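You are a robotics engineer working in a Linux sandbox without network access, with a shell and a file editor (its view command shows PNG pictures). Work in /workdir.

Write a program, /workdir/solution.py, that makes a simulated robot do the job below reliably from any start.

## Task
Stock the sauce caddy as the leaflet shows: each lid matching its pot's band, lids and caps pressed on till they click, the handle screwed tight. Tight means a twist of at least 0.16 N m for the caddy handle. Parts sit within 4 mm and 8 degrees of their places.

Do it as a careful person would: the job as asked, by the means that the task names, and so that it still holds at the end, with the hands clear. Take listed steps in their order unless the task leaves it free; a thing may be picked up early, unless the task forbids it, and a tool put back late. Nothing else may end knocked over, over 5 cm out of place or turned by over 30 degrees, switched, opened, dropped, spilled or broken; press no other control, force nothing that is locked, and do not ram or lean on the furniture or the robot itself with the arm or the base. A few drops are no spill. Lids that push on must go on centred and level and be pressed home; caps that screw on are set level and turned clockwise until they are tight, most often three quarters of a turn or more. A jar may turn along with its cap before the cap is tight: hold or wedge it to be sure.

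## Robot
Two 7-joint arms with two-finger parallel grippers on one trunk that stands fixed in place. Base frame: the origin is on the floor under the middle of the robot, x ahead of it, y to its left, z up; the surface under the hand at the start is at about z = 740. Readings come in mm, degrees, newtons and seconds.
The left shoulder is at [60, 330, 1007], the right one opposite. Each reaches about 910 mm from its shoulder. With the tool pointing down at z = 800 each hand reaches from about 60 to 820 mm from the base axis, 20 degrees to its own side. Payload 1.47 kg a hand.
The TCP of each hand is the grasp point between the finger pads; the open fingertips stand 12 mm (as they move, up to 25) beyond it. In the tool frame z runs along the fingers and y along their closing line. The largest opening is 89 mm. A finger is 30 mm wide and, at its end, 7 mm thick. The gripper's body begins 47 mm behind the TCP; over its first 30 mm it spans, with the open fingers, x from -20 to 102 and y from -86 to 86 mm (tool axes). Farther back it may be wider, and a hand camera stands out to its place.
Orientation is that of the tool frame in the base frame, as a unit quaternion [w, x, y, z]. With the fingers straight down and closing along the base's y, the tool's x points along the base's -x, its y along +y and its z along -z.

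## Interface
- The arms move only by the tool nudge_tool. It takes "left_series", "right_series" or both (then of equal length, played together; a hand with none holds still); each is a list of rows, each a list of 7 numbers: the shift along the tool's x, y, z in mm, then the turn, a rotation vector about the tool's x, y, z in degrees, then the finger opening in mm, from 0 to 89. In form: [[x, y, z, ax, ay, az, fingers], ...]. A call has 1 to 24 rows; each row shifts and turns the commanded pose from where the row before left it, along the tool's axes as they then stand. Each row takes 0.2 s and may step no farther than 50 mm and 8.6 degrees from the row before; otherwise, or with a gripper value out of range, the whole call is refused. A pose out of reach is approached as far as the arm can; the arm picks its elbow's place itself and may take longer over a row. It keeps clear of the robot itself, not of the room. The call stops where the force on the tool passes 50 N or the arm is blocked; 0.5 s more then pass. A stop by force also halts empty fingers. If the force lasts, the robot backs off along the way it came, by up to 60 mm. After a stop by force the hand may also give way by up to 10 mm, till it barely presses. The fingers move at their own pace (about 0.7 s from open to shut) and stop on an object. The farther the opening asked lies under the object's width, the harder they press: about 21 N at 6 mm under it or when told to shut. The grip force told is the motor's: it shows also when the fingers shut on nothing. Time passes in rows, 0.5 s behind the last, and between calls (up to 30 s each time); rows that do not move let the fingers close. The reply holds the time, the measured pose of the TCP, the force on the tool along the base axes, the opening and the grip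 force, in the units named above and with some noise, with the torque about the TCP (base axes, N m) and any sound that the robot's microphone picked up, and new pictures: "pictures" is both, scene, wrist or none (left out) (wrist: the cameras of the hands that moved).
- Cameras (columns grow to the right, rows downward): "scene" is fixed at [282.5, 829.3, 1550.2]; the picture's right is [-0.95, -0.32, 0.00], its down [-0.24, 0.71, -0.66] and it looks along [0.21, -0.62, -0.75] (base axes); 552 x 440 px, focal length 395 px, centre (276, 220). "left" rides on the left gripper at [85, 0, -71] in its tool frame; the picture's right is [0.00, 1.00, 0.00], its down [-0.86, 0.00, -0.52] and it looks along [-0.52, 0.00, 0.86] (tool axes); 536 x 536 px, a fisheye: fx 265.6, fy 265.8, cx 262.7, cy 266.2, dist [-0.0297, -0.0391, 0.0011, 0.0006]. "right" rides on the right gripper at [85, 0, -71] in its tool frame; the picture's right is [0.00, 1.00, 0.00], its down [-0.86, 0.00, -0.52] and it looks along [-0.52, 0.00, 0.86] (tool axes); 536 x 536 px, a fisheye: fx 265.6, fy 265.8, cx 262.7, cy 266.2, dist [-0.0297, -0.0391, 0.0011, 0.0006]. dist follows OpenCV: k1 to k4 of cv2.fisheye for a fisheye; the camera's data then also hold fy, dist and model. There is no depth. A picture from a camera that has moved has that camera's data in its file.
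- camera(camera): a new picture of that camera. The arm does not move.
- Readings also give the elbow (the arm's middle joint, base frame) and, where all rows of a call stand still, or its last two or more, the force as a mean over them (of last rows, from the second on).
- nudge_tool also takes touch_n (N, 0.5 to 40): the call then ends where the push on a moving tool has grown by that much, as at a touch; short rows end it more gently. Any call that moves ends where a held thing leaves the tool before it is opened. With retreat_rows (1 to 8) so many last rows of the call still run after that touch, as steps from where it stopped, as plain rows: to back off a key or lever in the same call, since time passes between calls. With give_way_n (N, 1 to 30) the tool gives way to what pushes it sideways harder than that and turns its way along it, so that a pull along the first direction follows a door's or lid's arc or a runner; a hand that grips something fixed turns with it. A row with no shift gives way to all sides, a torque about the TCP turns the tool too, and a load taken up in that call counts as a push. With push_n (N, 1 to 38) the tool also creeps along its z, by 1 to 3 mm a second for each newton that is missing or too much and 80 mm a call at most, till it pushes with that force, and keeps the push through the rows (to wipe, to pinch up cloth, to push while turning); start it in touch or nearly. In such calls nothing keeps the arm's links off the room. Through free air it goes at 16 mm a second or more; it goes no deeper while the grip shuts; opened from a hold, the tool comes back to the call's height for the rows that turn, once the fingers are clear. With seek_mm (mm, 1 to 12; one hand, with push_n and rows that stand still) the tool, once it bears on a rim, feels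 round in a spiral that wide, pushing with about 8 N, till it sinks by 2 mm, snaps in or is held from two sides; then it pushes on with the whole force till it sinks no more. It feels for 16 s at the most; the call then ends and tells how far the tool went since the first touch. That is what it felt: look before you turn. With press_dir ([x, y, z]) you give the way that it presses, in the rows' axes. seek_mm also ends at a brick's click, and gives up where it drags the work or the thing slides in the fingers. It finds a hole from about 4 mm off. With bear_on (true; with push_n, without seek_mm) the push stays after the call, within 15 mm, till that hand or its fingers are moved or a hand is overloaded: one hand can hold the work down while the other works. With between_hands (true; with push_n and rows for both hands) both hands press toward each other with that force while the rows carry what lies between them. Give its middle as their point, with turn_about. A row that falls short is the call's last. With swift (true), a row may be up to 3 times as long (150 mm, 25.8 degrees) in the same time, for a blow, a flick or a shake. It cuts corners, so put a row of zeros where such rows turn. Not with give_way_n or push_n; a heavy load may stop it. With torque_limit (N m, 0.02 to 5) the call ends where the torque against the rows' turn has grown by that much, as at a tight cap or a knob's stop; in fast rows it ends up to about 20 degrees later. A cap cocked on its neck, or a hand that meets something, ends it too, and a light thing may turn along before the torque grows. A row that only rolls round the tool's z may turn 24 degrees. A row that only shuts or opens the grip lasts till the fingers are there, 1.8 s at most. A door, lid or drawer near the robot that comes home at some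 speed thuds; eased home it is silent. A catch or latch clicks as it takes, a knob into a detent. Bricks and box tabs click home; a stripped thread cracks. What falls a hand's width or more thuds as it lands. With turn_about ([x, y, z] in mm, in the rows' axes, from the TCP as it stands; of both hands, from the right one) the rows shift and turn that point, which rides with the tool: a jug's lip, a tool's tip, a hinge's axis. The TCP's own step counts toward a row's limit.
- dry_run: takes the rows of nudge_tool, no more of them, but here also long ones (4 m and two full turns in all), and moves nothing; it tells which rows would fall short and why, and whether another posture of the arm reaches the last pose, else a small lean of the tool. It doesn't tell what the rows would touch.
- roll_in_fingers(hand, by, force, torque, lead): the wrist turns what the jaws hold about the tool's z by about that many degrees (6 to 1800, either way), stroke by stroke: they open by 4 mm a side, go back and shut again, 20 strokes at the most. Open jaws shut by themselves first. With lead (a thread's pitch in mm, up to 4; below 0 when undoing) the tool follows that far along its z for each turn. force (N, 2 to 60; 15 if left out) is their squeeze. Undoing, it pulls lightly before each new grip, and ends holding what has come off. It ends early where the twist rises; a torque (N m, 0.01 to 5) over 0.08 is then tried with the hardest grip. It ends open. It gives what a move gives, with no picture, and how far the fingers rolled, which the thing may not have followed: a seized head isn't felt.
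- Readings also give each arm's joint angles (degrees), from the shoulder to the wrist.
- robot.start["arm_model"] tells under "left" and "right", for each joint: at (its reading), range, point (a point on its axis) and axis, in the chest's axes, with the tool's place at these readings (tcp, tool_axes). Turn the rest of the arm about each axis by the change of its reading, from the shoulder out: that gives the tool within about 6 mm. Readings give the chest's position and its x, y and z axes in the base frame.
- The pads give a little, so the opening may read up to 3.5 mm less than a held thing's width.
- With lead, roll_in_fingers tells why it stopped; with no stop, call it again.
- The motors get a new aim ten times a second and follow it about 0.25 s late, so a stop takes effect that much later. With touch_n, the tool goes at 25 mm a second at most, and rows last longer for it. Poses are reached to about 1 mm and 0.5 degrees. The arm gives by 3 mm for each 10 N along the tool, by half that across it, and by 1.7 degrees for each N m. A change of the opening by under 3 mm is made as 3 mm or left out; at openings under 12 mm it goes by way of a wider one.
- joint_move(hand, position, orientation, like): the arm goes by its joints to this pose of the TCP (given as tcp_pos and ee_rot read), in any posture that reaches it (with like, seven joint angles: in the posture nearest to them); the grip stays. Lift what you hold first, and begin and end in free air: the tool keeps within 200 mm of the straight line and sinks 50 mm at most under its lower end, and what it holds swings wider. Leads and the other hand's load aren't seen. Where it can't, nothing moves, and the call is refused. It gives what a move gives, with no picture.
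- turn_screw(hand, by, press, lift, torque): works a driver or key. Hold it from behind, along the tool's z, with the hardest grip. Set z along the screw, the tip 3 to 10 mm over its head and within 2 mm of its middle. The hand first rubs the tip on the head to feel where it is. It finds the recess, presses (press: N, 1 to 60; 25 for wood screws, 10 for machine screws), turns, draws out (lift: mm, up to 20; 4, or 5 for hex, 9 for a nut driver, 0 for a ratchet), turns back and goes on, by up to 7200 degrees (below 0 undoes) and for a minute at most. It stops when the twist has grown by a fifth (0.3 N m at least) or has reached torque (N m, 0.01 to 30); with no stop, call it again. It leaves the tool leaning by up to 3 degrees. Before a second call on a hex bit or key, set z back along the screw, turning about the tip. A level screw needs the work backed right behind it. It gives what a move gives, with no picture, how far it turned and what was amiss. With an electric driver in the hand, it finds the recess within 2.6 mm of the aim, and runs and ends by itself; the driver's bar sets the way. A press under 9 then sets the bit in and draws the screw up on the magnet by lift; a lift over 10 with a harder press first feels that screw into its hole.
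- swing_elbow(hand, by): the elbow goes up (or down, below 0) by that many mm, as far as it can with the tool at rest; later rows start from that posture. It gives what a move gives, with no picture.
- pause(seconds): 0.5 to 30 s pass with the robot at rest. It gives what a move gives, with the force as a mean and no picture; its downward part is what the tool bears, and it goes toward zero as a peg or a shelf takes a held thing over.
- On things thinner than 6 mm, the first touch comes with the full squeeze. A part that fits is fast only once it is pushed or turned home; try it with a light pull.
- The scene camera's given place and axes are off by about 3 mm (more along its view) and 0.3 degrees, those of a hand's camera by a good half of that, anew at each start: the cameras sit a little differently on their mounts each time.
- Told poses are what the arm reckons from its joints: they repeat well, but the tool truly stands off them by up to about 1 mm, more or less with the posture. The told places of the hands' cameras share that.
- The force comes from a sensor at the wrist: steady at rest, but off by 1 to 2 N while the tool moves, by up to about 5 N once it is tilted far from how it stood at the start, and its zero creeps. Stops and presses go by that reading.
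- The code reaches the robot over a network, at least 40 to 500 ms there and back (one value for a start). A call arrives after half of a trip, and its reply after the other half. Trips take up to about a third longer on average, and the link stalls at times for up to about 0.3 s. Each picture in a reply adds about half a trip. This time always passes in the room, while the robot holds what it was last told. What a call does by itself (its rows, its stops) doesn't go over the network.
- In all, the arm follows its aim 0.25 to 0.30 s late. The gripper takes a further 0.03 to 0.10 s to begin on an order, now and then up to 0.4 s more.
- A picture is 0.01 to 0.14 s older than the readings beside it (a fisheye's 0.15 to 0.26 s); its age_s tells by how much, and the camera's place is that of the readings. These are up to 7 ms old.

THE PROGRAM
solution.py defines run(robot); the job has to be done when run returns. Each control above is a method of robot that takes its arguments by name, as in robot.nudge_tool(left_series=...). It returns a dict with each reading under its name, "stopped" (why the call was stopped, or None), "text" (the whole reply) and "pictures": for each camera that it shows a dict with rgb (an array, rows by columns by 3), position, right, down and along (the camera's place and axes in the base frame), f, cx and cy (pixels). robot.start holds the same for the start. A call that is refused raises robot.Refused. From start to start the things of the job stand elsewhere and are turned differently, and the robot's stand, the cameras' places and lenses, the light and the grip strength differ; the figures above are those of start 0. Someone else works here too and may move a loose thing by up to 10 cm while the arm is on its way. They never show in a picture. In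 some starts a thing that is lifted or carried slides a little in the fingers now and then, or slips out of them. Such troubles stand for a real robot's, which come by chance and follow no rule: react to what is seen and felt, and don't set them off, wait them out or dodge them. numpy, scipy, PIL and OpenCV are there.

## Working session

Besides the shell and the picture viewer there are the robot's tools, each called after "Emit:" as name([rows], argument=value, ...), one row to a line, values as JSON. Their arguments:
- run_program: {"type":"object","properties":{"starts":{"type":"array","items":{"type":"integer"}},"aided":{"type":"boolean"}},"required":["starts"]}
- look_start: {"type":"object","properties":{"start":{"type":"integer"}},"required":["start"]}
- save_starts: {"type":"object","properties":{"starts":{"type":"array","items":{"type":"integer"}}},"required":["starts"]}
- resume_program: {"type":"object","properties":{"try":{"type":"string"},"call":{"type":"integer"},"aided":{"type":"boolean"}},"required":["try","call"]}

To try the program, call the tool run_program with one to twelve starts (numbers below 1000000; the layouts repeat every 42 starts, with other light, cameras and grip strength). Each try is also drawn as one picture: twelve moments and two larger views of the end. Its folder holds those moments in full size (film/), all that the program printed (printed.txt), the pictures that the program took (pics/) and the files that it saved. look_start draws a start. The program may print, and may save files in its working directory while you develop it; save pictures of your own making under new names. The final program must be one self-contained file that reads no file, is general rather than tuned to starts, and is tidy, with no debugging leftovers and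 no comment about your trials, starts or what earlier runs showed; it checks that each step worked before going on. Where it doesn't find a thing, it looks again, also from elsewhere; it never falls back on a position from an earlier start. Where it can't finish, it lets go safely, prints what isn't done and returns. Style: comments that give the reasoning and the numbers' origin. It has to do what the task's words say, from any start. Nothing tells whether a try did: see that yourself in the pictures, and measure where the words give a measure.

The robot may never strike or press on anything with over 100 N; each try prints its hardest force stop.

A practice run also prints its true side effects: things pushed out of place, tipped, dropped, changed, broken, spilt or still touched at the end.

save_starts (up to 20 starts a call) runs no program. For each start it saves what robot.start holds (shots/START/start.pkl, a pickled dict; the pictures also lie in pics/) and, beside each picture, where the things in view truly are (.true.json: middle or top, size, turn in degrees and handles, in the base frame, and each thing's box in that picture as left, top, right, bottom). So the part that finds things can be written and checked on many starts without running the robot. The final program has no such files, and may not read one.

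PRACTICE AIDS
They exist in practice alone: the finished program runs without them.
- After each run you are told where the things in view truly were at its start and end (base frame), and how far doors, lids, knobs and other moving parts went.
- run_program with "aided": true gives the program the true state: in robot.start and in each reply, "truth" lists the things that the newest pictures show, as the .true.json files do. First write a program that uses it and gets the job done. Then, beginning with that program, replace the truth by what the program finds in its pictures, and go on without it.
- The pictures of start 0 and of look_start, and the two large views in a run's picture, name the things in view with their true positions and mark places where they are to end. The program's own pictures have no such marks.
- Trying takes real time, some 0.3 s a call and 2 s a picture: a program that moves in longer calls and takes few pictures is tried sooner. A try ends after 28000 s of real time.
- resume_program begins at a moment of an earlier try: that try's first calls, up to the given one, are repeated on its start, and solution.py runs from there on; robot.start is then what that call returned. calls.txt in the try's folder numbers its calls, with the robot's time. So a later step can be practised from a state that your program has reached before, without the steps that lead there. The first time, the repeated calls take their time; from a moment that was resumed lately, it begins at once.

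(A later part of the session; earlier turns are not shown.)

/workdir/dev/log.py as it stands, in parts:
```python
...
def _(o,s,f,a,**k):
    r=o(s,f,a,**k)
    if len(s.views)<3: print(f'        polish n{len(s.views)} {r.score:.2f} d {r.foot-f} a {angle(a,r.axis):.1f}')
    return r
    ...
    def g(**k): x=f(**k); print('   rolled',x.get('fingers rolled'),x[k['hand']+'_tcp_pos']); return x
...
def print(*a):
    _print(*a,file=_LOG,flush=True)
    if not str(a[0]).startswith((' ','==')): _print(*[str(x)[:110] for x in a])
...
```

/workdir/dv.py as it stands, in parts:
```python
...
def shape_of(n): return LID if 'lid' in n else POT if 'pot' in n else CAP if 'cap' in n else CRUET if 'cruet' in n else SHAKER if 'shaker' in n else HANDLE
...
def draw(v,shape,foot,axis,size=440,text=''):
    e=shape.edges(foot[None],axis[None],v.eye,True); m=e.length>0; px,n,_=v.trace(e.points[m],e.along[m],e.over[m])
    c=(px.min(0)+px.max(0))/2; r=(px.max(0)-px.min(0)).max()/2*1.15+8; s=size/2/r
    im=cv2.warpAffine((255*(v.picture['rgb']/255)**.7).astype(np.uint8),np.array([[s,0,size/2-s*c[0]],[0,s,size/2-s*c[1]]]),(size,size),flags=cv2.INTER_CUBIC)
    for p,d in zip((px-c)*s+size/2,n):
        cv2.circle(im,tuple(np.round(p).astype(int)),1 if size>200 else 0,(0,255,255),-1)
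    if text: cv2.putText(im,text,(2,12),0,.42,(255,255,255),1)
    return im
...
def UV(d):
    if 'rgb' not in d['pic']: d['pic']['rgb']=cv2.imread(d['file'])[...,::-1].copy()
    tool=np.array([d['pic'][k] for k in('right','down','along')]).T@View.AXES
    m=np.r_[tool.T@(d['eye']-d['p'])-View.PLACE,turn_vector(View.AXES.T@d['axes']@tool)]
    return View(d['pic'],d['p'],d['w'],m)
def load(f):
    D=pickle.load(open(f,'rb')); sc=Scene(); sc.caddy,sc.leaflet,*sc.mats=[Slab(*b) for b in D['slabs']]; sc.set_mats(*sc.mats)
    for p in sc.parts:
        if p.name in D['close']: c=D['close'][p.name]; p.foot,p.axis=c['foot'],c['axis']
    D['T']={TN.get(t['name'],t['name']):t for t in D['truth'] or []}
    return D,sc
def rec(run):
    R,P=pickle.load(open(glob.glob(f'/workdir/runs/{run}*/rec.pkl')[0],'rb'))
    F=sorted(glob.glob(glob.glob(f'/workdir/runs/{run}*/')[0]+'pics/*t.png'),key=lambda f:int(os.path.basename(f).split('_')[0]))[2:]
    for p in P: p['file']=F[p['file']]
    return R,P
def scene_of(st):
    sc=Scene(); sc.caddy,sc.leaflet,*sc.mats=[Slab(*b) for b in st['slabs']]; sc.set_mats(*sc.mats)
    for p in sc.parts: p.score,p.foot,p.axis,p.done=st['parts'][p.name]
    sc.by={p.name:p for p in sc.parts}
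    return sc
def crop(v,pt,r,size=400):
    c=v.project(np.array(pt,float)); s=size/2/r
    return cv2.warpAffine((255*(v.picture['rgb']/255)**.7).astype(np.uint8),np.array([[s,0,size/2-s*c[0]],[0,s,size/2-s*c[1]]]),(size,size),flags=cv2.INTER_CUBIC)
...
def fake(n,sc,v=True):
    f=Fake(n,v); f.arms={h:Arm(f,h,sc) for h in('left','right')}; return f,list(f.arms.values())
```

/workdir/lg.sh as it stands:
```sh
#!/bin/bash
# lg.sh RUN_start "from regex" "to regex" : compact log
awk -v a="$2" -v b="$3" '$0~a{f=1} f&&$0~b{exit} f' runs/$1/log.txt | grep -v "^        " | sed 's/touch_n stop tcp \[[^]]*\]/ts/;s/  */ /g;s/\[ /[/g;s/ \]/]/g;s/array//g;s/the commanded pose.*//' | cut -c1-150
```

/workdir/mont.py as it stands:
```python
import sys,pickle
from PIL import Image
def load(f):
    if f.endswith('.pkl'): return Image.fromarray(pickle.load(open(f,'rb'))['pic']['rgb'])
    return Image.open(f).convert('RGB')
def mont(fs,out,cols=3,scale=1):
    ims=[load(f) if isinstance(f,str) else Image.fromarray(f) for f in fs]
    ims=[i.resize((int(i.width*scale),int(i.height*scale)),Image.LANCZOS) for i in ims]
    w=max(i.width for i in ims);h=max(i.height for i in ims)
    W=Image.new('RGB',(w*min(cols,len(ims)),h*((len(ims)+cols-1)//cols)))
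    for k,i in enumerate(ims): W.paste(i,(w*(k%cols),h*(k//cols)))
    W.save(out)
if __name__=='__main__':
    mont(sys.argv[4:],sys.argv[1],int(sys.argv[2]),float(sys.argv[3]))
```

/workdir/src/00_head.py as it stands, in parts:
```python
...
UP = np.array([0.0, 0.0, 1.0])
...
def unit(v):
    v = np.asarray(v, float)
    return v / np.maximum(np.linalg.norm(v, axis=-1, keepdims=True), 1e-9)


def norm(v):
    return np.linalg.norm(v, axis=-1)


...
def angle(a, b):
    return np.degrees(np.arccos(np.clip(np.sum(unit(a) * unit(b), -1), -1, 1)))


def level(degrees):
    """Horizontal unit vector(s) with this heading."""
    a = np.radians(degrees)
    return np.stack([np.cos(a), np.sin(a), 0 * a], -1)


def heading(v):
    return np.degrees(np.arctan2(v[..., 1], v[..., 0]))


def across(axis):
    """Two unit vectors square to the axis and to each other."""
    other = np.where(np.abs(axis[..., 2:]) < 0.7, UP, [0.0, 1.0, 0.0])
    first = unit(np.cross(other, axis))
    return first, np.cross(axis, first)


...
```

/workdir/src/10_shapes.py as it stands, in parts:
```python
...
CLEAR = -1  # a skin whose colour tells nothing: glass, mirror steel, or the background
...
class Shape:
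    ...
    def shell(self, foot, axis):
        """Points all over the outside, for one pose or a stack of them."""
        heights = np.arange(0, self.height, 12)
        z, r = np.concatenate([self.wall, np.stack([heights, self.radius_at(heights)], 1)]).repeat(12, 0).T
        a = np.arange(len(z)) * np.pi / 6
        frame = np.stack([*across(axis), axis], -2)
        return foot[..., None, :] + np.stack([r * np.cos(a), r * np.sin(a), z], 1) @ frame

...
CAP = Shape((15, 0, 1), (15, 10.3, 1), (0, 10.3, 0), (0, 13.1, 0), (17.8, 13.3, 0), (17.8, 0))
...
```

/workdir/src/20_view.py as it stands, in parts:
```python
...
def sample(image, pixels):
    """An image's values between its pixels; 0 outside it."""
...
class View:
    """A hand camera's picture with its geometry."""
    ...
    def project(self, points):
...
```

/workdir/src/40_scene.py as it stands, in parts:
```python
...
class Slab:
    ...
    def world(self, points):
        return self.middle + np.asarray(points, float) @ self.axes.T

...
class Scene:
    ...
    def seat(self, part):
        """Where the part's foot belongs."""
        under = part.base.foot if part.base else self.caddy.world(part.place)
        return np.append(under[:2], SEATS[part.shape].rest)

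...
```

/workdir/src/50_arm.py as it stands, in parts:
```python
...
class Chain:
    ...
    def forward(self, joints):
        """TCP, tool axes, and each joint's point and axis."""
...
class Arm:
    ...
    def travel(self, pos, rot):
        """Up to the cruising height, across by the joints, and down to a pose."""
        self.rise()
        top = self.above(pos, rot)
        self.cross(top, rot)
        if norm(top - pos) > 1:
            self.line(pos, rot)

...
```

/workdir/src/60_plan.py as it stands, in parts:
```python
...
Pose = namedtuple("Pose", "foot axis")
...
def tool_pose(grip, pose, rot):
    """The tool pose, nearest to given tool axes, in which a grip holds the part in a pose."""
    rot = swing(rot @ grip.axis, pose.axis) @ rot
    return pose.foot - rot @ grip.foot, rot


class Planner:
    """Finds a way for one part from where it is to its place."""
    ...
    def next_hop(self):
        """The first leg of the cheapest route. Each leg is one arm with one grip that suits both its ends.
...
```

```bash
cd /workdir && sed -n '556,562p' runs/023_start106/calls.txt; cat > t20.py <<'E'
from dv import *
R,P=rec('023_start106'); r=R[136]; sc=scene_of(r[3]); p=sc.by[r[1]]
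f,arms=fake(106,sc); h=Planner(sc,arms,p).next_hop(); a=h.arm; g=h.grip
print(a.chain.range, sc.leaflet.world((-155,0,0)))
a.travel(*tool_pose(g,p,h.take)); a.load=p.shape.shell(g.foot,g.axis); p.foot=None; a.opening=31; print('pick')
pos,rot=tool_pose(g,Pose(np.append(sc.seat(p)[:2],862),UP),h.leave); a.travel(pos,rot); print(rot, a.chain.forward(np.array([a.joints]))[2])
E
python3 t20.py;  ./lg.sh 023_start106 "== vinegar cap" "== handle" | grep -v "^ ts" | head -40; ./lg.sh 023_start106 "== vinegar cap" "== handle" | grep "^ ts" | head -17 | cut -c1-60
```

```text
556 1139.2 s nudge_tool
557 1140.7 s joint_move
558 1142.1 s nudge_tool
559 1143.4 s nudge_tool
560 1144.7 s nudge_tool
561 1148.0 s nudge_tool
562 1149.4 s nudge_tool
[[-175.  175.]
 [-116.  118.]
 [-175.  175.]
 [  -3.  181.]
 [-175.  175.]
 [ -95.  178.]
 [-175.  175.]] [837.2  -47.84 745.  ]
J left [551. 287. 906.] [  5.  -3.  -1. 153.  -3. -12. -38.]
J left [544. 344. 881.] [ -3.  10.   0. 160.  -4. -45.   1.]
L left [544. 344. 779.] [ -3.  37.   0. 152.  -2. -64.  -1.]
pick
L left [544. 344. 891.] [ -3.   8.   0. 160.  -4. -43.   1.]
J left [649. 252. 929.] [  3.  10.   6. 132.   9.  -3.  99.]
J left [709. 144. 924.] [  9.  24.   7. 107.  23.  15. 145.]
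[[-0.7   0.5   0.51]
 [ 0.4   0.87 -0.29]
 [-0.59  0.   -0.81]] [[[  59.97  330.02 1006.9 ]
  [  59.97  330.02 1006.9 ]
  [ 176.97  311.14 1274.85]
  [ 222.95  296.82 1253.76]
  [ 517.77  203.55 1087.44]
  [ 517.77  203.55 1087.44]
  [ 632.57  187.71 1045.49]]]
== vinegar cap call 750 t 1616 cpu 178
 refit[173] vinegar cap False 0.42->0.42 foot [980.2 -569.5 750.1] tilt 50 moved 0.0
 identify[174] vinegar cap 0.42 [980 -576 755] 50 MISSING vinegar cap
 identify[175] oil cruet 0.53 [567 342 769] 90; oil cap 0.56 [641 239 759] 2; vinegar cap 0.29 [630 -139 753] 94; handle 0.48 [815 -341 754] 88 
 refit[176] vinegar cap True 0.29->0.30 foot [634.6 -149.5 753.9] tilt 92 moved 3.8
 hop right slant 235 w 27 foot [6.4 0. 17.8] lean 33->35 to (([548.6, -208.4, 763.3]), ([-1., 0., 0.]))
 glance[178] True [0.6 -0.7 0.] 
 touch_n tcp [635.5 -154.3 772.7] foot None F [-1.1 0.1 -1.1] T [6. -12. -9.] w 38.8
 picked [6.8 0. 18.3] 235.4 w 26.4
 grip[179] d [-1.7 -0.5 1.7] da [5.9 3.2 7.1] 
 refit[180] vinegar cap True 0.30->0.51 foot [549.5 -209.2 763.1] tilt 88 moved 1.5
 hop right slant -36 w 27 foot [5.9 0. 35.3] lean 52->36 to None
 glance[182] True [-0.2 0.3 -0.] 
 touch_n tcp [517.8 -208.7 779.8] foot None F [-2. -0.5 -0.4] T [7. -24. 10.] w 38.8
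 picked [5.9 0. 35.3] -36.0 w 26.8
vinegar cap: refused: it found no way there; nothing moved
 grip[183] d [0.2 -0. 0.1] da [0.5 0. -0.4] 
== vinegar cap call 858 t 1856 cpu 207
 FINDCADDY [0.6 -1.5 0.] 0.20947085983129962
 refit[185] vinegar cap True 0.51->0.51 foot [549.8 -209.7 763.1] tilt 89 moved 1.2
 hop right slant -36 w 27 foot [5.9 0. 35.3] lean 53->36 to None
 glance[187] True [0.2 0.7 0.] 
 touch_n tcp [519. -208.3 779.8] foot None F [-1.6 -0.8 -0.3] T [9. -20. 12.] w 38.8
 picked [5.5 0. 34.4] -36.1 w 26.8
 grip[188] d [4.8 1.1 -3.] da [-7.3 0.3 6.3] 
 aim[189] [724.5 -81.7 831.5] d [0.1 1.8 0.] err [0.5 2.3 0.] ttilt 0
 grip[190] d [0.1 -0. -0.] da [-0. 0.1 0.] 
 aim[191] [724. -81.1 831.5] d [-0.5 0.6 0.] err [-0. 2.9 0.] ttilt 0
 grip[192] d [-1.2 -1.4 -1.3] da [0.7 -0.1 -0.7] 
 aim[193] [724. -80.7 831.5] d [0. 0.4 0.] err [-0. 3.3 0.] ttilt 0
vinegar cap: it did not go onto its seat
 grip[194] d [0. -0. -0.1] da [0. 0.1 -0.] 
== vinegar cap call 962 t 2111 cpu 215
 FINDCADDY [-1.8 0. 0.] 0.40595221002793
 refit[196] vinegar cap True 0.51->0.51 foot [550.3 -209.6 763.1] tilt 88 moved 4.0
 hop right slant -36 w 27 foot [5.9 0. 35.3] lean 52->36 to None
 glance[198] True [0.6 0.5 0.] 
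 touch_n tcp [519.3 -209.5 779.4] foot None F [-1.4 -1.2 -0.8] T [13. -23. 15.] w 38.4
 picked [6.4 0. 34.9] -36.1 w 26.8
 grip[199] d [2.9 0.8 -1.5] da [-7.4 -1.2 6.4] 
 ts foot [548.3 -208.2 763.3] F [-1.6 -0.8 -0.2] T [11. -11.
 ts foot [549.4 -208.6 763.2] F [-1.6 -1. -0.1] T [8. -23. 1
 ts foot [724.2 -80.8 843.7] F [-0.9 -0.4 -1.1] T [16. -9. -
 ts foot [724.2 -80.9 843.4] F [-0.9 -0.4 -1.1] T [14. -8. -
 ts foot [725.1 -81.2 842.9] F [-0.9 -0.1 -1.1] T [13. -8. -
 ts foot [724.4 -80.7 842.7] F [-1. -0.4 -0.4] T [15. -11. -
 ts foot [723.6 -79.3 842.5] F [-1.3 -0.1 -1.3] T [13. -13. 
 ts foot [722.6 -81.4 842.5] F [-1.2 -0.6 -1.1] T [19. -11. 
 ts foot [723.1 -82.5 842.5] F [-1.5 -0.2 -0.4] T [11. -10. 
 ts foot [724.8 -81.4 842.6] F [-1.2 -0.2 -0.8] T [12. -11. 
 ts foot [724.6 -80.4 844.3] F [-1. -0.8 -0.9] T [19. -9. -1
 ts foot [724. -80.5 844.1] F [-1. -0.4 -0.7] T [16. -9. -13
 ts foot [726.1 -81.2 844.1] F [-1.3 -0.5 -0.5] T [14. -12. 
 ts foot [725.6 -78.9 844.4] F [-1.2 -0.5 -0.5] T [14. -11. 
 ts foot [724.3 -78.4 844.3] F [-1.2 -0.4 -1.] T [16. -11. -
 ts foot [721.7 -79.1 844.2] F [-1.3 -0.8 -0.6] T [22. -12. 
 ts foot [722.4 -81.1 844.4] F [-1.1 -0.7 -0.5] T [20. -10. 
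```

```bash
cd /workdir && awk '/== vinegar cap call 858/{f=1} /== handle/{exit} f' runs/023_start106/log.txt | grep "polish\|grip\|aim\|picked" | sed 's/  */ /g' | cut -c1-80 | tr '\n' ';' | sed 's/ polish n/p/g'; cat > t22.py <<'E'
# t22.py RUN rec... : crops of grip / aim / glance / refit records
from dv import *
R,P=rec(sys.argv[1]); ims=[]; S=300
for i in map(int,sys.argv[2:]):
    r=R[i]; vs=[UV(P[k]) for k in r[2]]; v=vs[-1]; t=f'{i} {r[0]}'
    if r[0]=='grip': g=r[4]; ims.append(draw(v,shape_of(r[1]),v.tcp+v.tool@g[0],v.tool@g[1],S,t)); continue
    sc=scene_of(r[3]); p=sc.by[r[1]]
    if r[0]=='aim':
        b=p.base
        ims.append(draw(v,b.shape,b.foot,UP,S,t) if b else crop(v,sc.seat(p),100,S))
    elif r[0]=='refit': ims+=[draw(v,p.shape,*r[4],S,t) for v in vs]
    else: ims.append(draw(v,p.shape,p.foot,p.axis,S,t))
mont(ims,'v/a.png',4)
E
python3 t22.py 023_start106 188 190 193 199 201 204 210 212
```

```text
p1 0.51 d [0.2 0.7 0. ] a 0.0; picked [ 5.5 0. 34.4] -36.1 w 26.8;p1 0.30 d [-0.1 -0. -0.1] a 0.6;p1 0.51 d [ 0.4 -1.5 0.5] a 0.9; grip[188] d [ 4.8 1.1 -3. ] da [-7.3 0.3 6.3] ;p1 0.24 d [-1.2 1.2 0. ] a 0.0; aim[189] [724.5 -81.7 831.5] d [0.1 1.8 0. ] err [0.5 2.3 0. ] ttilt 0;p1 0.45 d [ 0. -0.1 -0. ] a 0.1;p1 0.43 d [-0.3 -0.9 0.1] a 0.2; grip[190] d [ 0.1 -0. -0. ] da [-0. 0.1 0. ] ;p2 0.25 d [-0.6 1.2 0. ] a 0.0; aim[191] [724. -81.1 831.5] d [-0.5 0.6 0. ] err [-0. 2.9 0. ] ttilt 0;p1 0.22 d [-0. -0. -0.] a 0.0;p1 0.45 d [-0.3 -4.3 0.2] a 1.8; grip[192] d [-1.2 -1.4 -1.3] da [ 0.7 -0.1 -0.7] ;p2 0.25 d [ 0.2 -0.1 0. ] a 0.0; aim[193] [724. -80.7 831.5] d [0. 0.4 0. ] err [-0. 3.3 0. ] ttilt 0;p1 0.58 d [-0.1 0. 0.1] a 0.1;p1 0.59 d [-0.2 0.1 2.5] a 0.4; grip[194] d [ 0. -0. -0.1] da [ 0. 0.1 -0. ] ;p1 0.51 d [0.6 0.5 0. ] a 0.0; picked [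 6.4 0. 34.9] -36.1 w 26.8;p1 0.31 d [-0. 0. 0.2] a 0.7;p1 0.50 d [ 0.5 -2.6 0.7] a 0.6; grip[199] d [ 2.9 0.8 -1.5] da [-7.4 -1.2 6.4] ;p1 0.26 d [ 0.9 0.1 -0. ] a 0.0; aim[200] [724. -80.9 831.5] d [2.5 0.3 0. ] err [0. 3.1 0. ] ttilt 0;p1 0.46 d [ 0. -0.1 0. ] a 0.0;p1 0.43 d [-0.5 -1.7 0. ] a 0.5; grip[201] d [ 0. -0. -0.1] da [ 0. 0. -0.] ;p2 0.26 d [0. 0.7 0. ] a 0.0; aim[202] [724.1 -80.5 831.5] d [0.1 0.4 0. ] err [0.1 3.5 0. ] ttilt 0;p1 0.28 d [0. 0. 0.4] a 0.2;p1 0.39 d [ 1.4 -2.8 -0. ] a 0.3; grip[203] d [ 5.7 -0.5 -5.9] da [-5.7 1.5 6.9] ;p2 0.26 d [0.1 0.2 0. ] a 0.0; aim[204] [724.4 -80.3 831.5] d [0.3 0.2 0. ] err [0.4 3.7 0. ] ttilt 0;p1 0.54 d [-0.3 0. -0.1] a 0.4;p1 0.56 d [ 0.2 -0.1 2.1] a 0.5; grip[205] d [-0.3 -0. -0.1] da [ 0.2 0.1 -0.3] ;p1 0.51 d [0.2 0.5 0. ] a 0.0; picked [ 6.2 -0. 35.3] -36.0 w 26.8;p1 0.34 d [-0.1 -0.1 -0.2] a 0.3;p1 0.51 d [ 1. -2.9 0.7] a 2.0; grip[210] d [1.3 0.1 1.1] da [-7.8 -0.5 6.8] ;p1 0.23 d [-0.2 -0.8 -0. ] a 0.0; aim[211] [724.1 -80.6 831.5] d [ 1.4 -0.1 0. ] err [0.1 3.4 0. ] ttilt 0;p1 0.44 d [ 0. -0.1 0. ] a 0.1;p1 0.45 d [ 0.9 -0.8 0. ] a 0.3; grip[212] d [ 0. -0. -0.1] da [-0. 0.1 0. ] ;p2 0.25 d [-0.2 0.5 0. ] a 0.0; aim[213] [724.1 -80.5 831.5] d [0.1 0.1 0. ] err [0.1 3.5 0. ] ttilt 0;p1 0.21 d [-0.2 -1.7 -0. ] a 0.0;
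```

View /workdir/v/a.png

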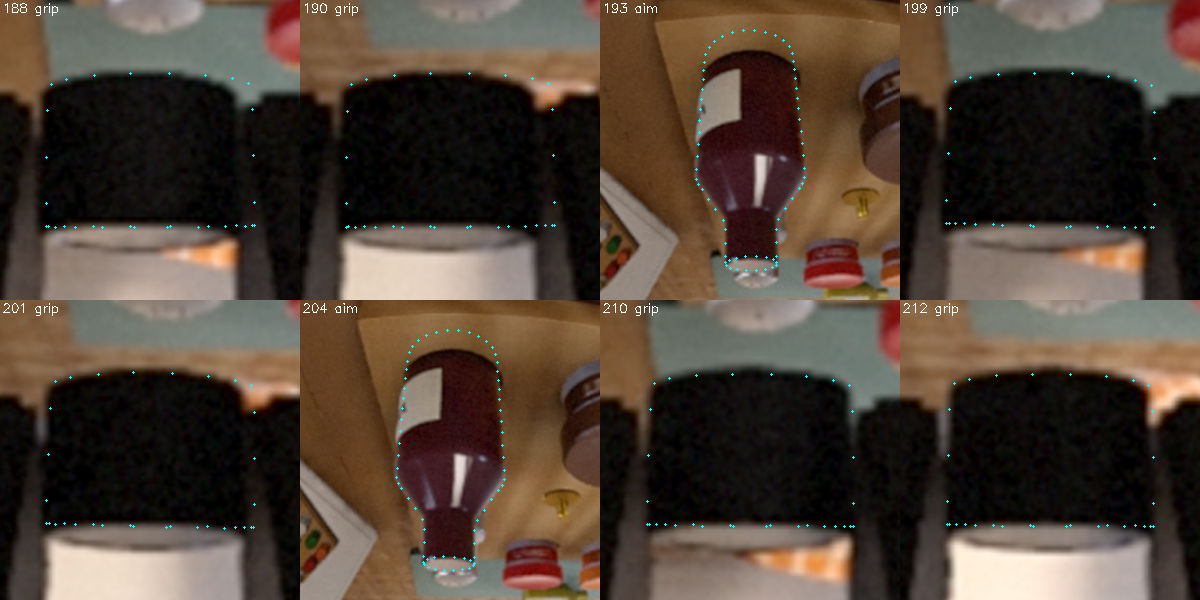

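```bash
cd /workdir && cat > t23.py <<'E'
# true in-hand offsets: prints grips where belief before/after differs from truth
from dv import *
for d in sorted(sum([glob.glob(f'runs/{a}*/rec.pkl') for a in sys.argv[1:]],[])):
    R,P=pickle.load(open(d,'rb')); n=0
    for k,r in enumerate(R):
        if r[0]!='grip': continue
        p=P[r[2][0]]; tool=np.array([p['pic'][k] for k in('right','down','along')]).T@View.AXES; h=shape_of(r[1]).height/2; n+=1
        ch=norm(r[3][0]-r[4][0])>2 or angle(r[3][1],r[4][1])>3
        if not r[5]:
            if ch: print(d[9:-8],k,r[1],'d',(r[4][0]-r[3][0]).round(1),round(angle(r[3][1],r[4][1])),'slant',round(90+heading(r[3][1][::2])))
            continue
        e=[(r[5]['centre']-(p['p']+tool@(g[0]+g[1]*h))) for g in r[3:5]]; t=[angle(tool@g[1],UP) for g in r[3:5]]
        if norm(e[0])>3.3 or abs(t[0]-r[5]['tilt'])>3.5 or ch: print(d[9:-8],k,r[1],'true-before',e[0].round(1),'after',e[1].round(1),'tilt',np.round(t),r[5]['tilt'],'slant',round(90+heading(r[3][1][::2])))
E
python3 t23.py 022 023
```

```text
start120 108 walnut lid true-before [  76.  -365.6 -111.5] after [  75.8 -365.7 -111.5] tilt [0. 0.] 0 slant 0
start120 110 walnut lid true-before [  76.6 -367.2  -60.1] after [  76.6 -367.2  -60.2] tilt [0. 0.] 0 slant 0
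start92 108 walnut lid true-before [ -90.1 -302.  -111.2] after [ -90.1 -302.  -111.2] tilt [0. 0.] 0 slant 0
start92 110 walnut lid true-before [ -88.9 -302.1  -59.6] after [ -88.9 -302.1  -59.7] tilt [0. 0.] 0 slant 0
start92 135 oil cruet true-before [-0.5 -2.  -1.2] after [-0.6 -2.3 -1.2] tilt [90. 90.] 86 slant 108
start106 9 carrot pot true-before [-0.   0.3 -6.7] after [-0.6  0.5 -1.4] tilt [0. 0.] 0 slant 0
start106 179 vinegar cap d [-1.7 -0.5  1.7] 10 slant 235
start106 188 vinegar cap d [ 4.8  1.1 -3. ] 10 slant -36
start106 192 vinegar cap d [-1.2 -1.4 -1.3] 1 slant -46
start106 199 vinegar cap d [ 2.9  0.8 -1.5] 10 slant -36
start106 203 vinegar cap d [ 5.7 -0.5 -5.9] 9 slant -46
start106 210 vinegar cap d [1.3 0.1 1.1] 10 slant -36
start112 56 walnut pot true-before [-0.6 -0.3 -3.5] after [-0.5  0.1 -0.9] tilt [0. 1.] 0 slant -12
start112 101 tomato lid true-before [-2.1  4.2 -1.8] after [-0.3  1.   0.2] tilt [0. 1.] 2 slant 0
start112 201 oil cap d [ 6.2 -0.3 -5.8] 9 slant 0
start112 203 oil cap d [-2.   1.7  3.6] 10 slant -9
start112 208 oil cap d [ 4.8  0.  -4.8] 8 slant 0
start122 133 oil cruet true-before [0.2 0.7 0.1] after [-2.  -2.3  0.2] tilt [0. 1.] 1 slant -36
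start122 142 vinegar cruet true-before [-0.1  0.1 -2.2] after [ 2.4 -0.2  0.7] tilt [0. 2.] 0 slant -55
start123 124 pepper shaker true-before [ 1.6 -0.8 -1.1] after [-5.  -1.6  6.8] tilt [ 0. 11.] 1 slant 55
start89 106 walnut lid true-before [ -73.2 -329.5 -113.6] after [ -73.  -329.7 -114. ] tilt [0. 1.] 18 slant 0
start89 108 walnut lid true-before [ -72.4 -330.7  -61.6] after [ -72.4 -330.7  -61.8] tilt [0. 1.] 18 slant 2
start99 104 walnut lid true-before [ -69.6 -285.2 -111.7] after [ -69.5 -285.4 -111.8] tilt [0. 0.] 0 slant 0
start99 106 walnut lid true-before [ -69.  -284.9  -60. ] after [ -69.1 -285.   -60. ] tilt [0. 0.] 0 slant 0
start99 171 handle d [ 3.1 -0.4  3.6] 2 slant 90
```

```bash
cd /workdir && ./lg.sh 023_start112 "== oil cap" "== handle" | awk '/^ ts/{n++; if(n>2) next} !/^ ts/{n=0} 1' | grep -v "^ tcp\|^ touch_n\|picked\|^ grip" | cut -c1-105 | head -64; python3 t22.py 023_start112 $(./lg.sh 023_start112 "== oil cap" "== vinegar" | grep -o "\(refit\|grip\|aim\)\[[0-9]*" | grep -o "[0-9]*" | head -6)
```

```text
== oil cap call 606 t 1261 cpu 125
 refit[158] oil cap True 0.34->0.40 foot [415. 152.6 753.1] tilt 89 moved 3.8
 hop right slant -72 w 27 foot [18.3 0. 24.4] lean 17->18 to (([465.9, 212.7, 763.3]), ([-0.7, -0.7, 0.])
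 glance[160] True [-0.2 0.4 0.] 
 ts foot [466.5 212.6 763.5] F [0.6 -0.1 0.] T [6. 5. 4.] w 26.4
 refit[162] oil cap True 0.40->0.49 foot [453.6 199.5 763.7] tilt 91 moved 0.6
 hop left slant -36 w 27 foot [5.9 0. 35.3] lean 55->36 to None
 glance[164] True [-0.2 0.1 0.] 
 aim[166] [284.2 65.7 831.5] d [0.6 0.7 0.] err [0.2 -0.3 0.] ttilt 0
 aim[168] [284.2 65.7 831.5] d [-0.1 0. 0.] err [0.2 -0.3 0.] ttilt 0
 ts foot [284.9 65. 843.5] F [0.9 -0.7 -1.1] T [16. 17. 0.] w 26.4
 ts foot [283.4 65.8 843.7] F [0.9 -0.7 -1.] T [19. 19. 0.] w 26.4
 aim[170] [284.2 65.8 831.5] d [0. 0.1 0.] err [0.2 -0.2 0.] ttilt 0
 ts foot [284.8 65.3 843.5] F [1.2 -0.1 -0.7] T [10. 21. 5.] w 26.4
 ts foot [283.7 66.2 843.6] F [1.1 -0.3 -1.2] T [13. 22. 3.] w 26.4
oil cap: it did not go onto its seat
 ts foot [453.2 199.6 764.2] F [1.1 1.8 -1.9] T [-33. 26. 6.] w 26.4
== oil cap call 724 t 1503 cpu 142
 FINDCADDY [-0.3 0.3 0.] 3.8994772752051885
 refit[173] oil cap True 0.49->0.48 foot [451.8 201.2 763.7] tilt 91 moved 2.3
 hop left slant -36 w 27 foot [5.9 0. 35.3] lean 55->36 to None
 glance[175] True [-0.2 -0.2 0.] 
oil cap: its seat is not where it was
 ts foot [451.7 200.5 763.6] F [0.4 1.8 -1.3] T [-31. 15. 15.] w 26.8
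== oil cap call 762 t 1578 cpu 150
 FINDCADDY [0.4 -0.1 0.] 5.822776730048696
 refit[180] oil cap True 0.48->0.48 foot [467.6 210.6 763.5] tilt 91 moved 4.0
 hop right slant -36 w 27 foot [5.9 0. 35.3] lean 55->36 to None
 glance[182] True [0.6 0.3 0.] 
oil cap: the fingers met something
== oil cap call 788 t 1637 cpu 157
 FINDCADDY [-0.2 0. 0.] 0.9977572143098644
 refit[184] oil cap True 0.48->0.48 foot [454.9 197.9 763.7] tilt 91 moved 0.9
 hop left slant -36 w 27 foot [5.9 0. 35.3] lean 55->36 to None
 glance[186] True [-0.2 0. 0.] 
 aim[188] [283.7 66.6 831.5] d [1.3 1.9 0.] err [-0.3 -0.4 0.] ttilt 0
 aim[190] [284.2 66.3 831.5] d [0.5 -0.3 0.] err [0.2 -0.7 0.] ttilt 0
 ts foot [284.4 66.6 843.6] F [0.6 -0.4 -1.] T [15. 16. 2.] w 26.4
 ts foot [284.6 66.1 843.7] F [0.7 0. -1.] T [10. 15. 3.] w 26.4
 aim[192] [284.2 66.2 831.5] d [0. -0.1 0.] err [0.2 -0.8 0.] ttilt 0
 ts foot [284.5 65.6 843.8] F [0.8 -0.1 -0.9] T [10. 17. 4.] w 26.4
 ts foot [283.9 66.6 843.8] F [1. 0.2 -0.8] T [3. 18. 7.] w 26.4
oil cap: it did not go onto its seat
 heard thud # 880
 STOP # 880 stopped (left hand): the held thing left the tool; 
oil cap: stopped (left hand): the held thing left the tool; 
== oil cap call 883 t 1828 cpu 165
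 FINDCADDY [-0.1 0.1 0.] 2.441866854800563
 refit[194] oil cap True 0.48->0.47 foot [465.7 198.3 750.] tilt 0 moved 10.1
 hop right slant 0 w 27 foot [-0. 0. 27.9] lean 0->0 to None
 glance[196] True [0.3 -0.4 0.] 
 aim[198] [287.9 71. 831.5] d [0.2 0.3 0.] err [3.9 5. 0.] ttilt 0
 aim[200] [288.4 70.8 831.5] d [0.5 -0.2 0.] err [4.4 4.8 0.] ttilt 0
 ts foot [288. 70.9 843.5] F [0.9 -0.1 -0.2] T [6. 12. 2.] w 26.8
 ts foot [288.2 70.9 843.4] F [0.6 0.1 0.] T [1. 9. 2.] w 26.8
 aim[202] [288.2 70.7 831.5] d [-0.1 -0.1 0.] err [4.2 3.7 0.] ttilt 0
 ts foot [288.6 71.2 849.5] F [0.4 -0.6 0.5] T [7. 9. 1.] w 26.8
 ts foot [288.9 71. 849.4] F [0.6 0.2 0.2] T [5. 5. 0.] w 26.8
oil cap: it did not go onto its seat
oil cap: the hand fell short of a pose
== oil cap call 979 t 2035 cpu 170
 FINDCADDY [-0.1 -0.7 0.] 4.20016527394424
 refit[205] oil cap True 0.47->0.48 foot [451.2 188.6 750.] tilt 0 moved 15.4
 hop left slant 0 w 27 foot [-0. 0. 27.9] lean 0->0 to None
```

View /workdir/v/a.png

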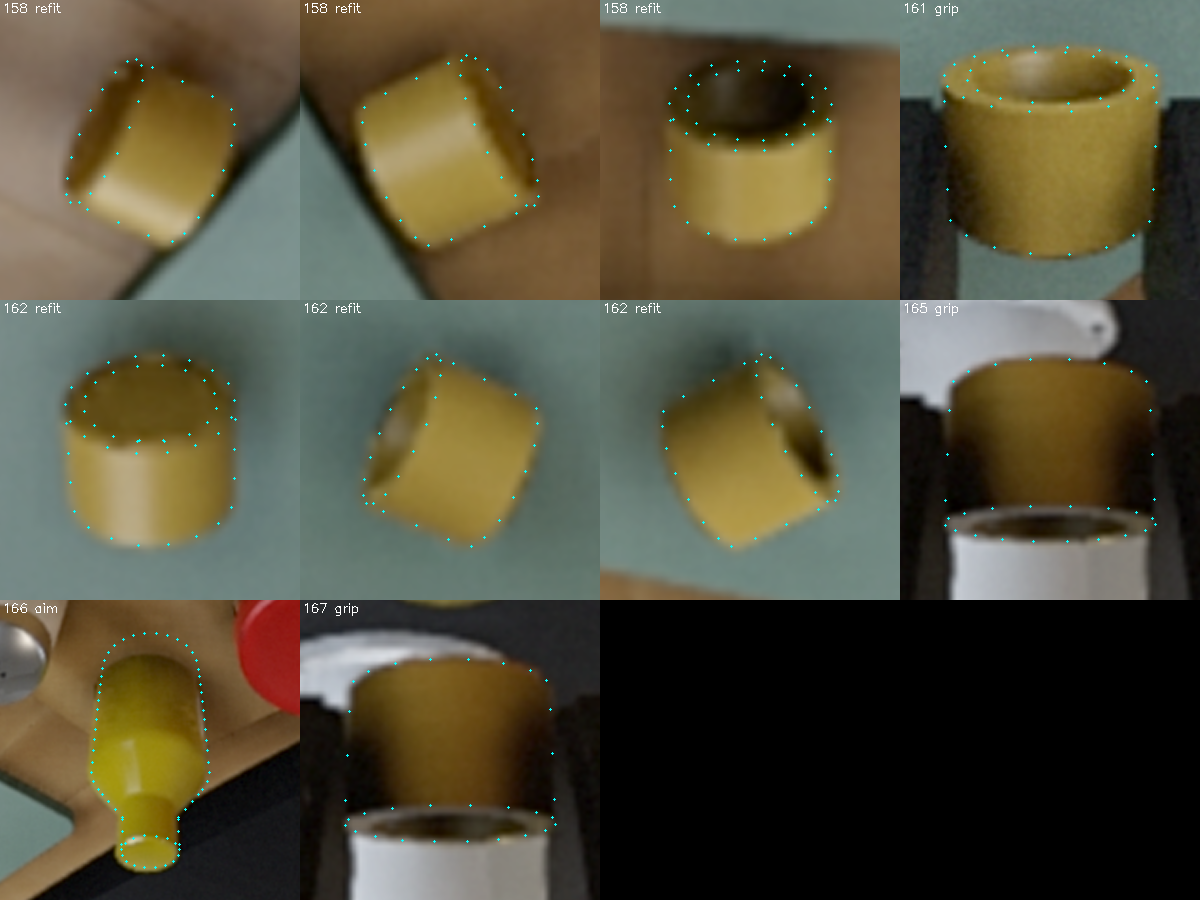

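```bash
cd /workdir
cat > t24.py <<'E'
from dv import *
def hollow(shape,views,c,n):
    rays=level(np.arange(0,360,15))[:,:2]@np.array(across(n)); out=[]
    for v in views:
        f=unit(v.eye-c)@n
        if f<.3: continue
        px=v.project(c+np.array([.2,.4,.6,.85])[:,None,None]*shape.radius*rays)
        if sample(v.free,px).min()<.9: continue
        b=np.log(32*sample(v.image,px).mean(-1)+10)
        A=np.c_[np.ones(96),px.reshape(-1,2)]; res=b.ravel()-A@np.linalg.lstsq(A,b.ravel(),rcond=None)[0]
        out.append(f'{f:.1f}:{100*res.std():.0f}/{100*np.median(b[3]-b[2]):.0f}')
    return ' '.join(out)
ims=[]
for run in sys.argv[1:]:
    R,P=rec(run)
    for k,r in enumerate(R):
        if r[0]=='refit' and 'cap' in r[1] and r[4][0][0]<900:
            f,a=r[4]; vs=[UV(P[i]) for i in r[2]]
            print(run[9:],k,r[1][:3],round(angle(a,UP)),'foot',hollow(CAP,vs,f,-a),'| top',hollow(CAP,vs,f+17.8*a,a))
            if (run[9:],k) in (('106',176),('106',180),('112',194)) or run[9:]=='89': ims+=[crop(v,f+9*a,26,150) for v in vs]
mont(ims,'v/a.png',9)
E
python3 t24.py 023_start{106,112,89,99,122,123} 022_start{85,92,95}
```

```text
106 176 vin 92 foot 0.6:14/7 | top 0.3:30/8
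106 180 vin 88 foot 0.5:16/24 | top 0.4:17/24
106 185 vin 89 foot 0.5:15/26 | top 0.4:14/17
106 196 vin 88 foot 0.5:13/25 | top 0.4:18/29
106 207 vin 88 foot 0.5:14/24 | top 0.4:12/12
112 158 oil 89 foot 0.6:29/26 | top 
112 162 oil 91 foot 0.6:8/-1 | top 
112 173 oil 91 foot 0.6:13/13 | top 
112 180 oil 91 foot  | top 0.6:9/11
112 184 oil 91 foot 0.6:11/11 | top 
112 194 oil 0 foot  | top 0.8:60/114 0.8:42/91 0.8:59/107
112 205 oil 0 foot  | top 0.8:52/99 0.8:47/101 0.8:61/116
112 216 vin 0 foot  | top 0.8:8/-17 0.8:13/0 0.8:10/9
112 223 vin 0 foot  | top 0.8:8/-16 0.8:13/-4 0.8:10/3
112 230 vin 0 foot  | top 0.8:8/-19 0.8:15/4 0.8:12/5
89 148 oil 0 foot  | top 0.8:4/-7 0.8:5/-2 0.8:4/-5
89 157 vin 0 foot  | top 0.8:7/1 0.8:11/2 0.8:3/-1
99 150 oil 0 foot  | top 0.8:2/-1 0.8:4/-6 0.8:3/-6
99 159 vin 0 foot  | top 0.8:9/-4 0.8:6/-10 0.8:5/-2
122 152 oil 30 foot  | top 0.9:3/-3 0.8:4/-3 0.4:4/-4
122 161 vin 0 foot  | top 0.8:6/-8 0.8:12/-14 0.8:6/-5
123 152 oil 0 foot  | top 0.8:5/6 0.8:6/5 0.8:4/-1
123 161 vin 0 foot  | top 0.8:15/16 0.8:9/-8 0.8:6/2
85 160 oil 0 foot  | top 0.8:3/-1 0.8:4/3 0.8:4/-8
85 169 vin 0 foot  | top 
92 158 oil 0 foot  | top 0.8:2/-0 0.8:4/-5 0.8:4/-6
92 167 vin 0 foot  | top 0.8:11/11 0.8:17/-8 0.8:9/-17
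95 152 oil 0 foot  | top 0.8:3/-4 0.8:5/-5 0.8:4/-7
95 161 vin 0 foot  | top 
```

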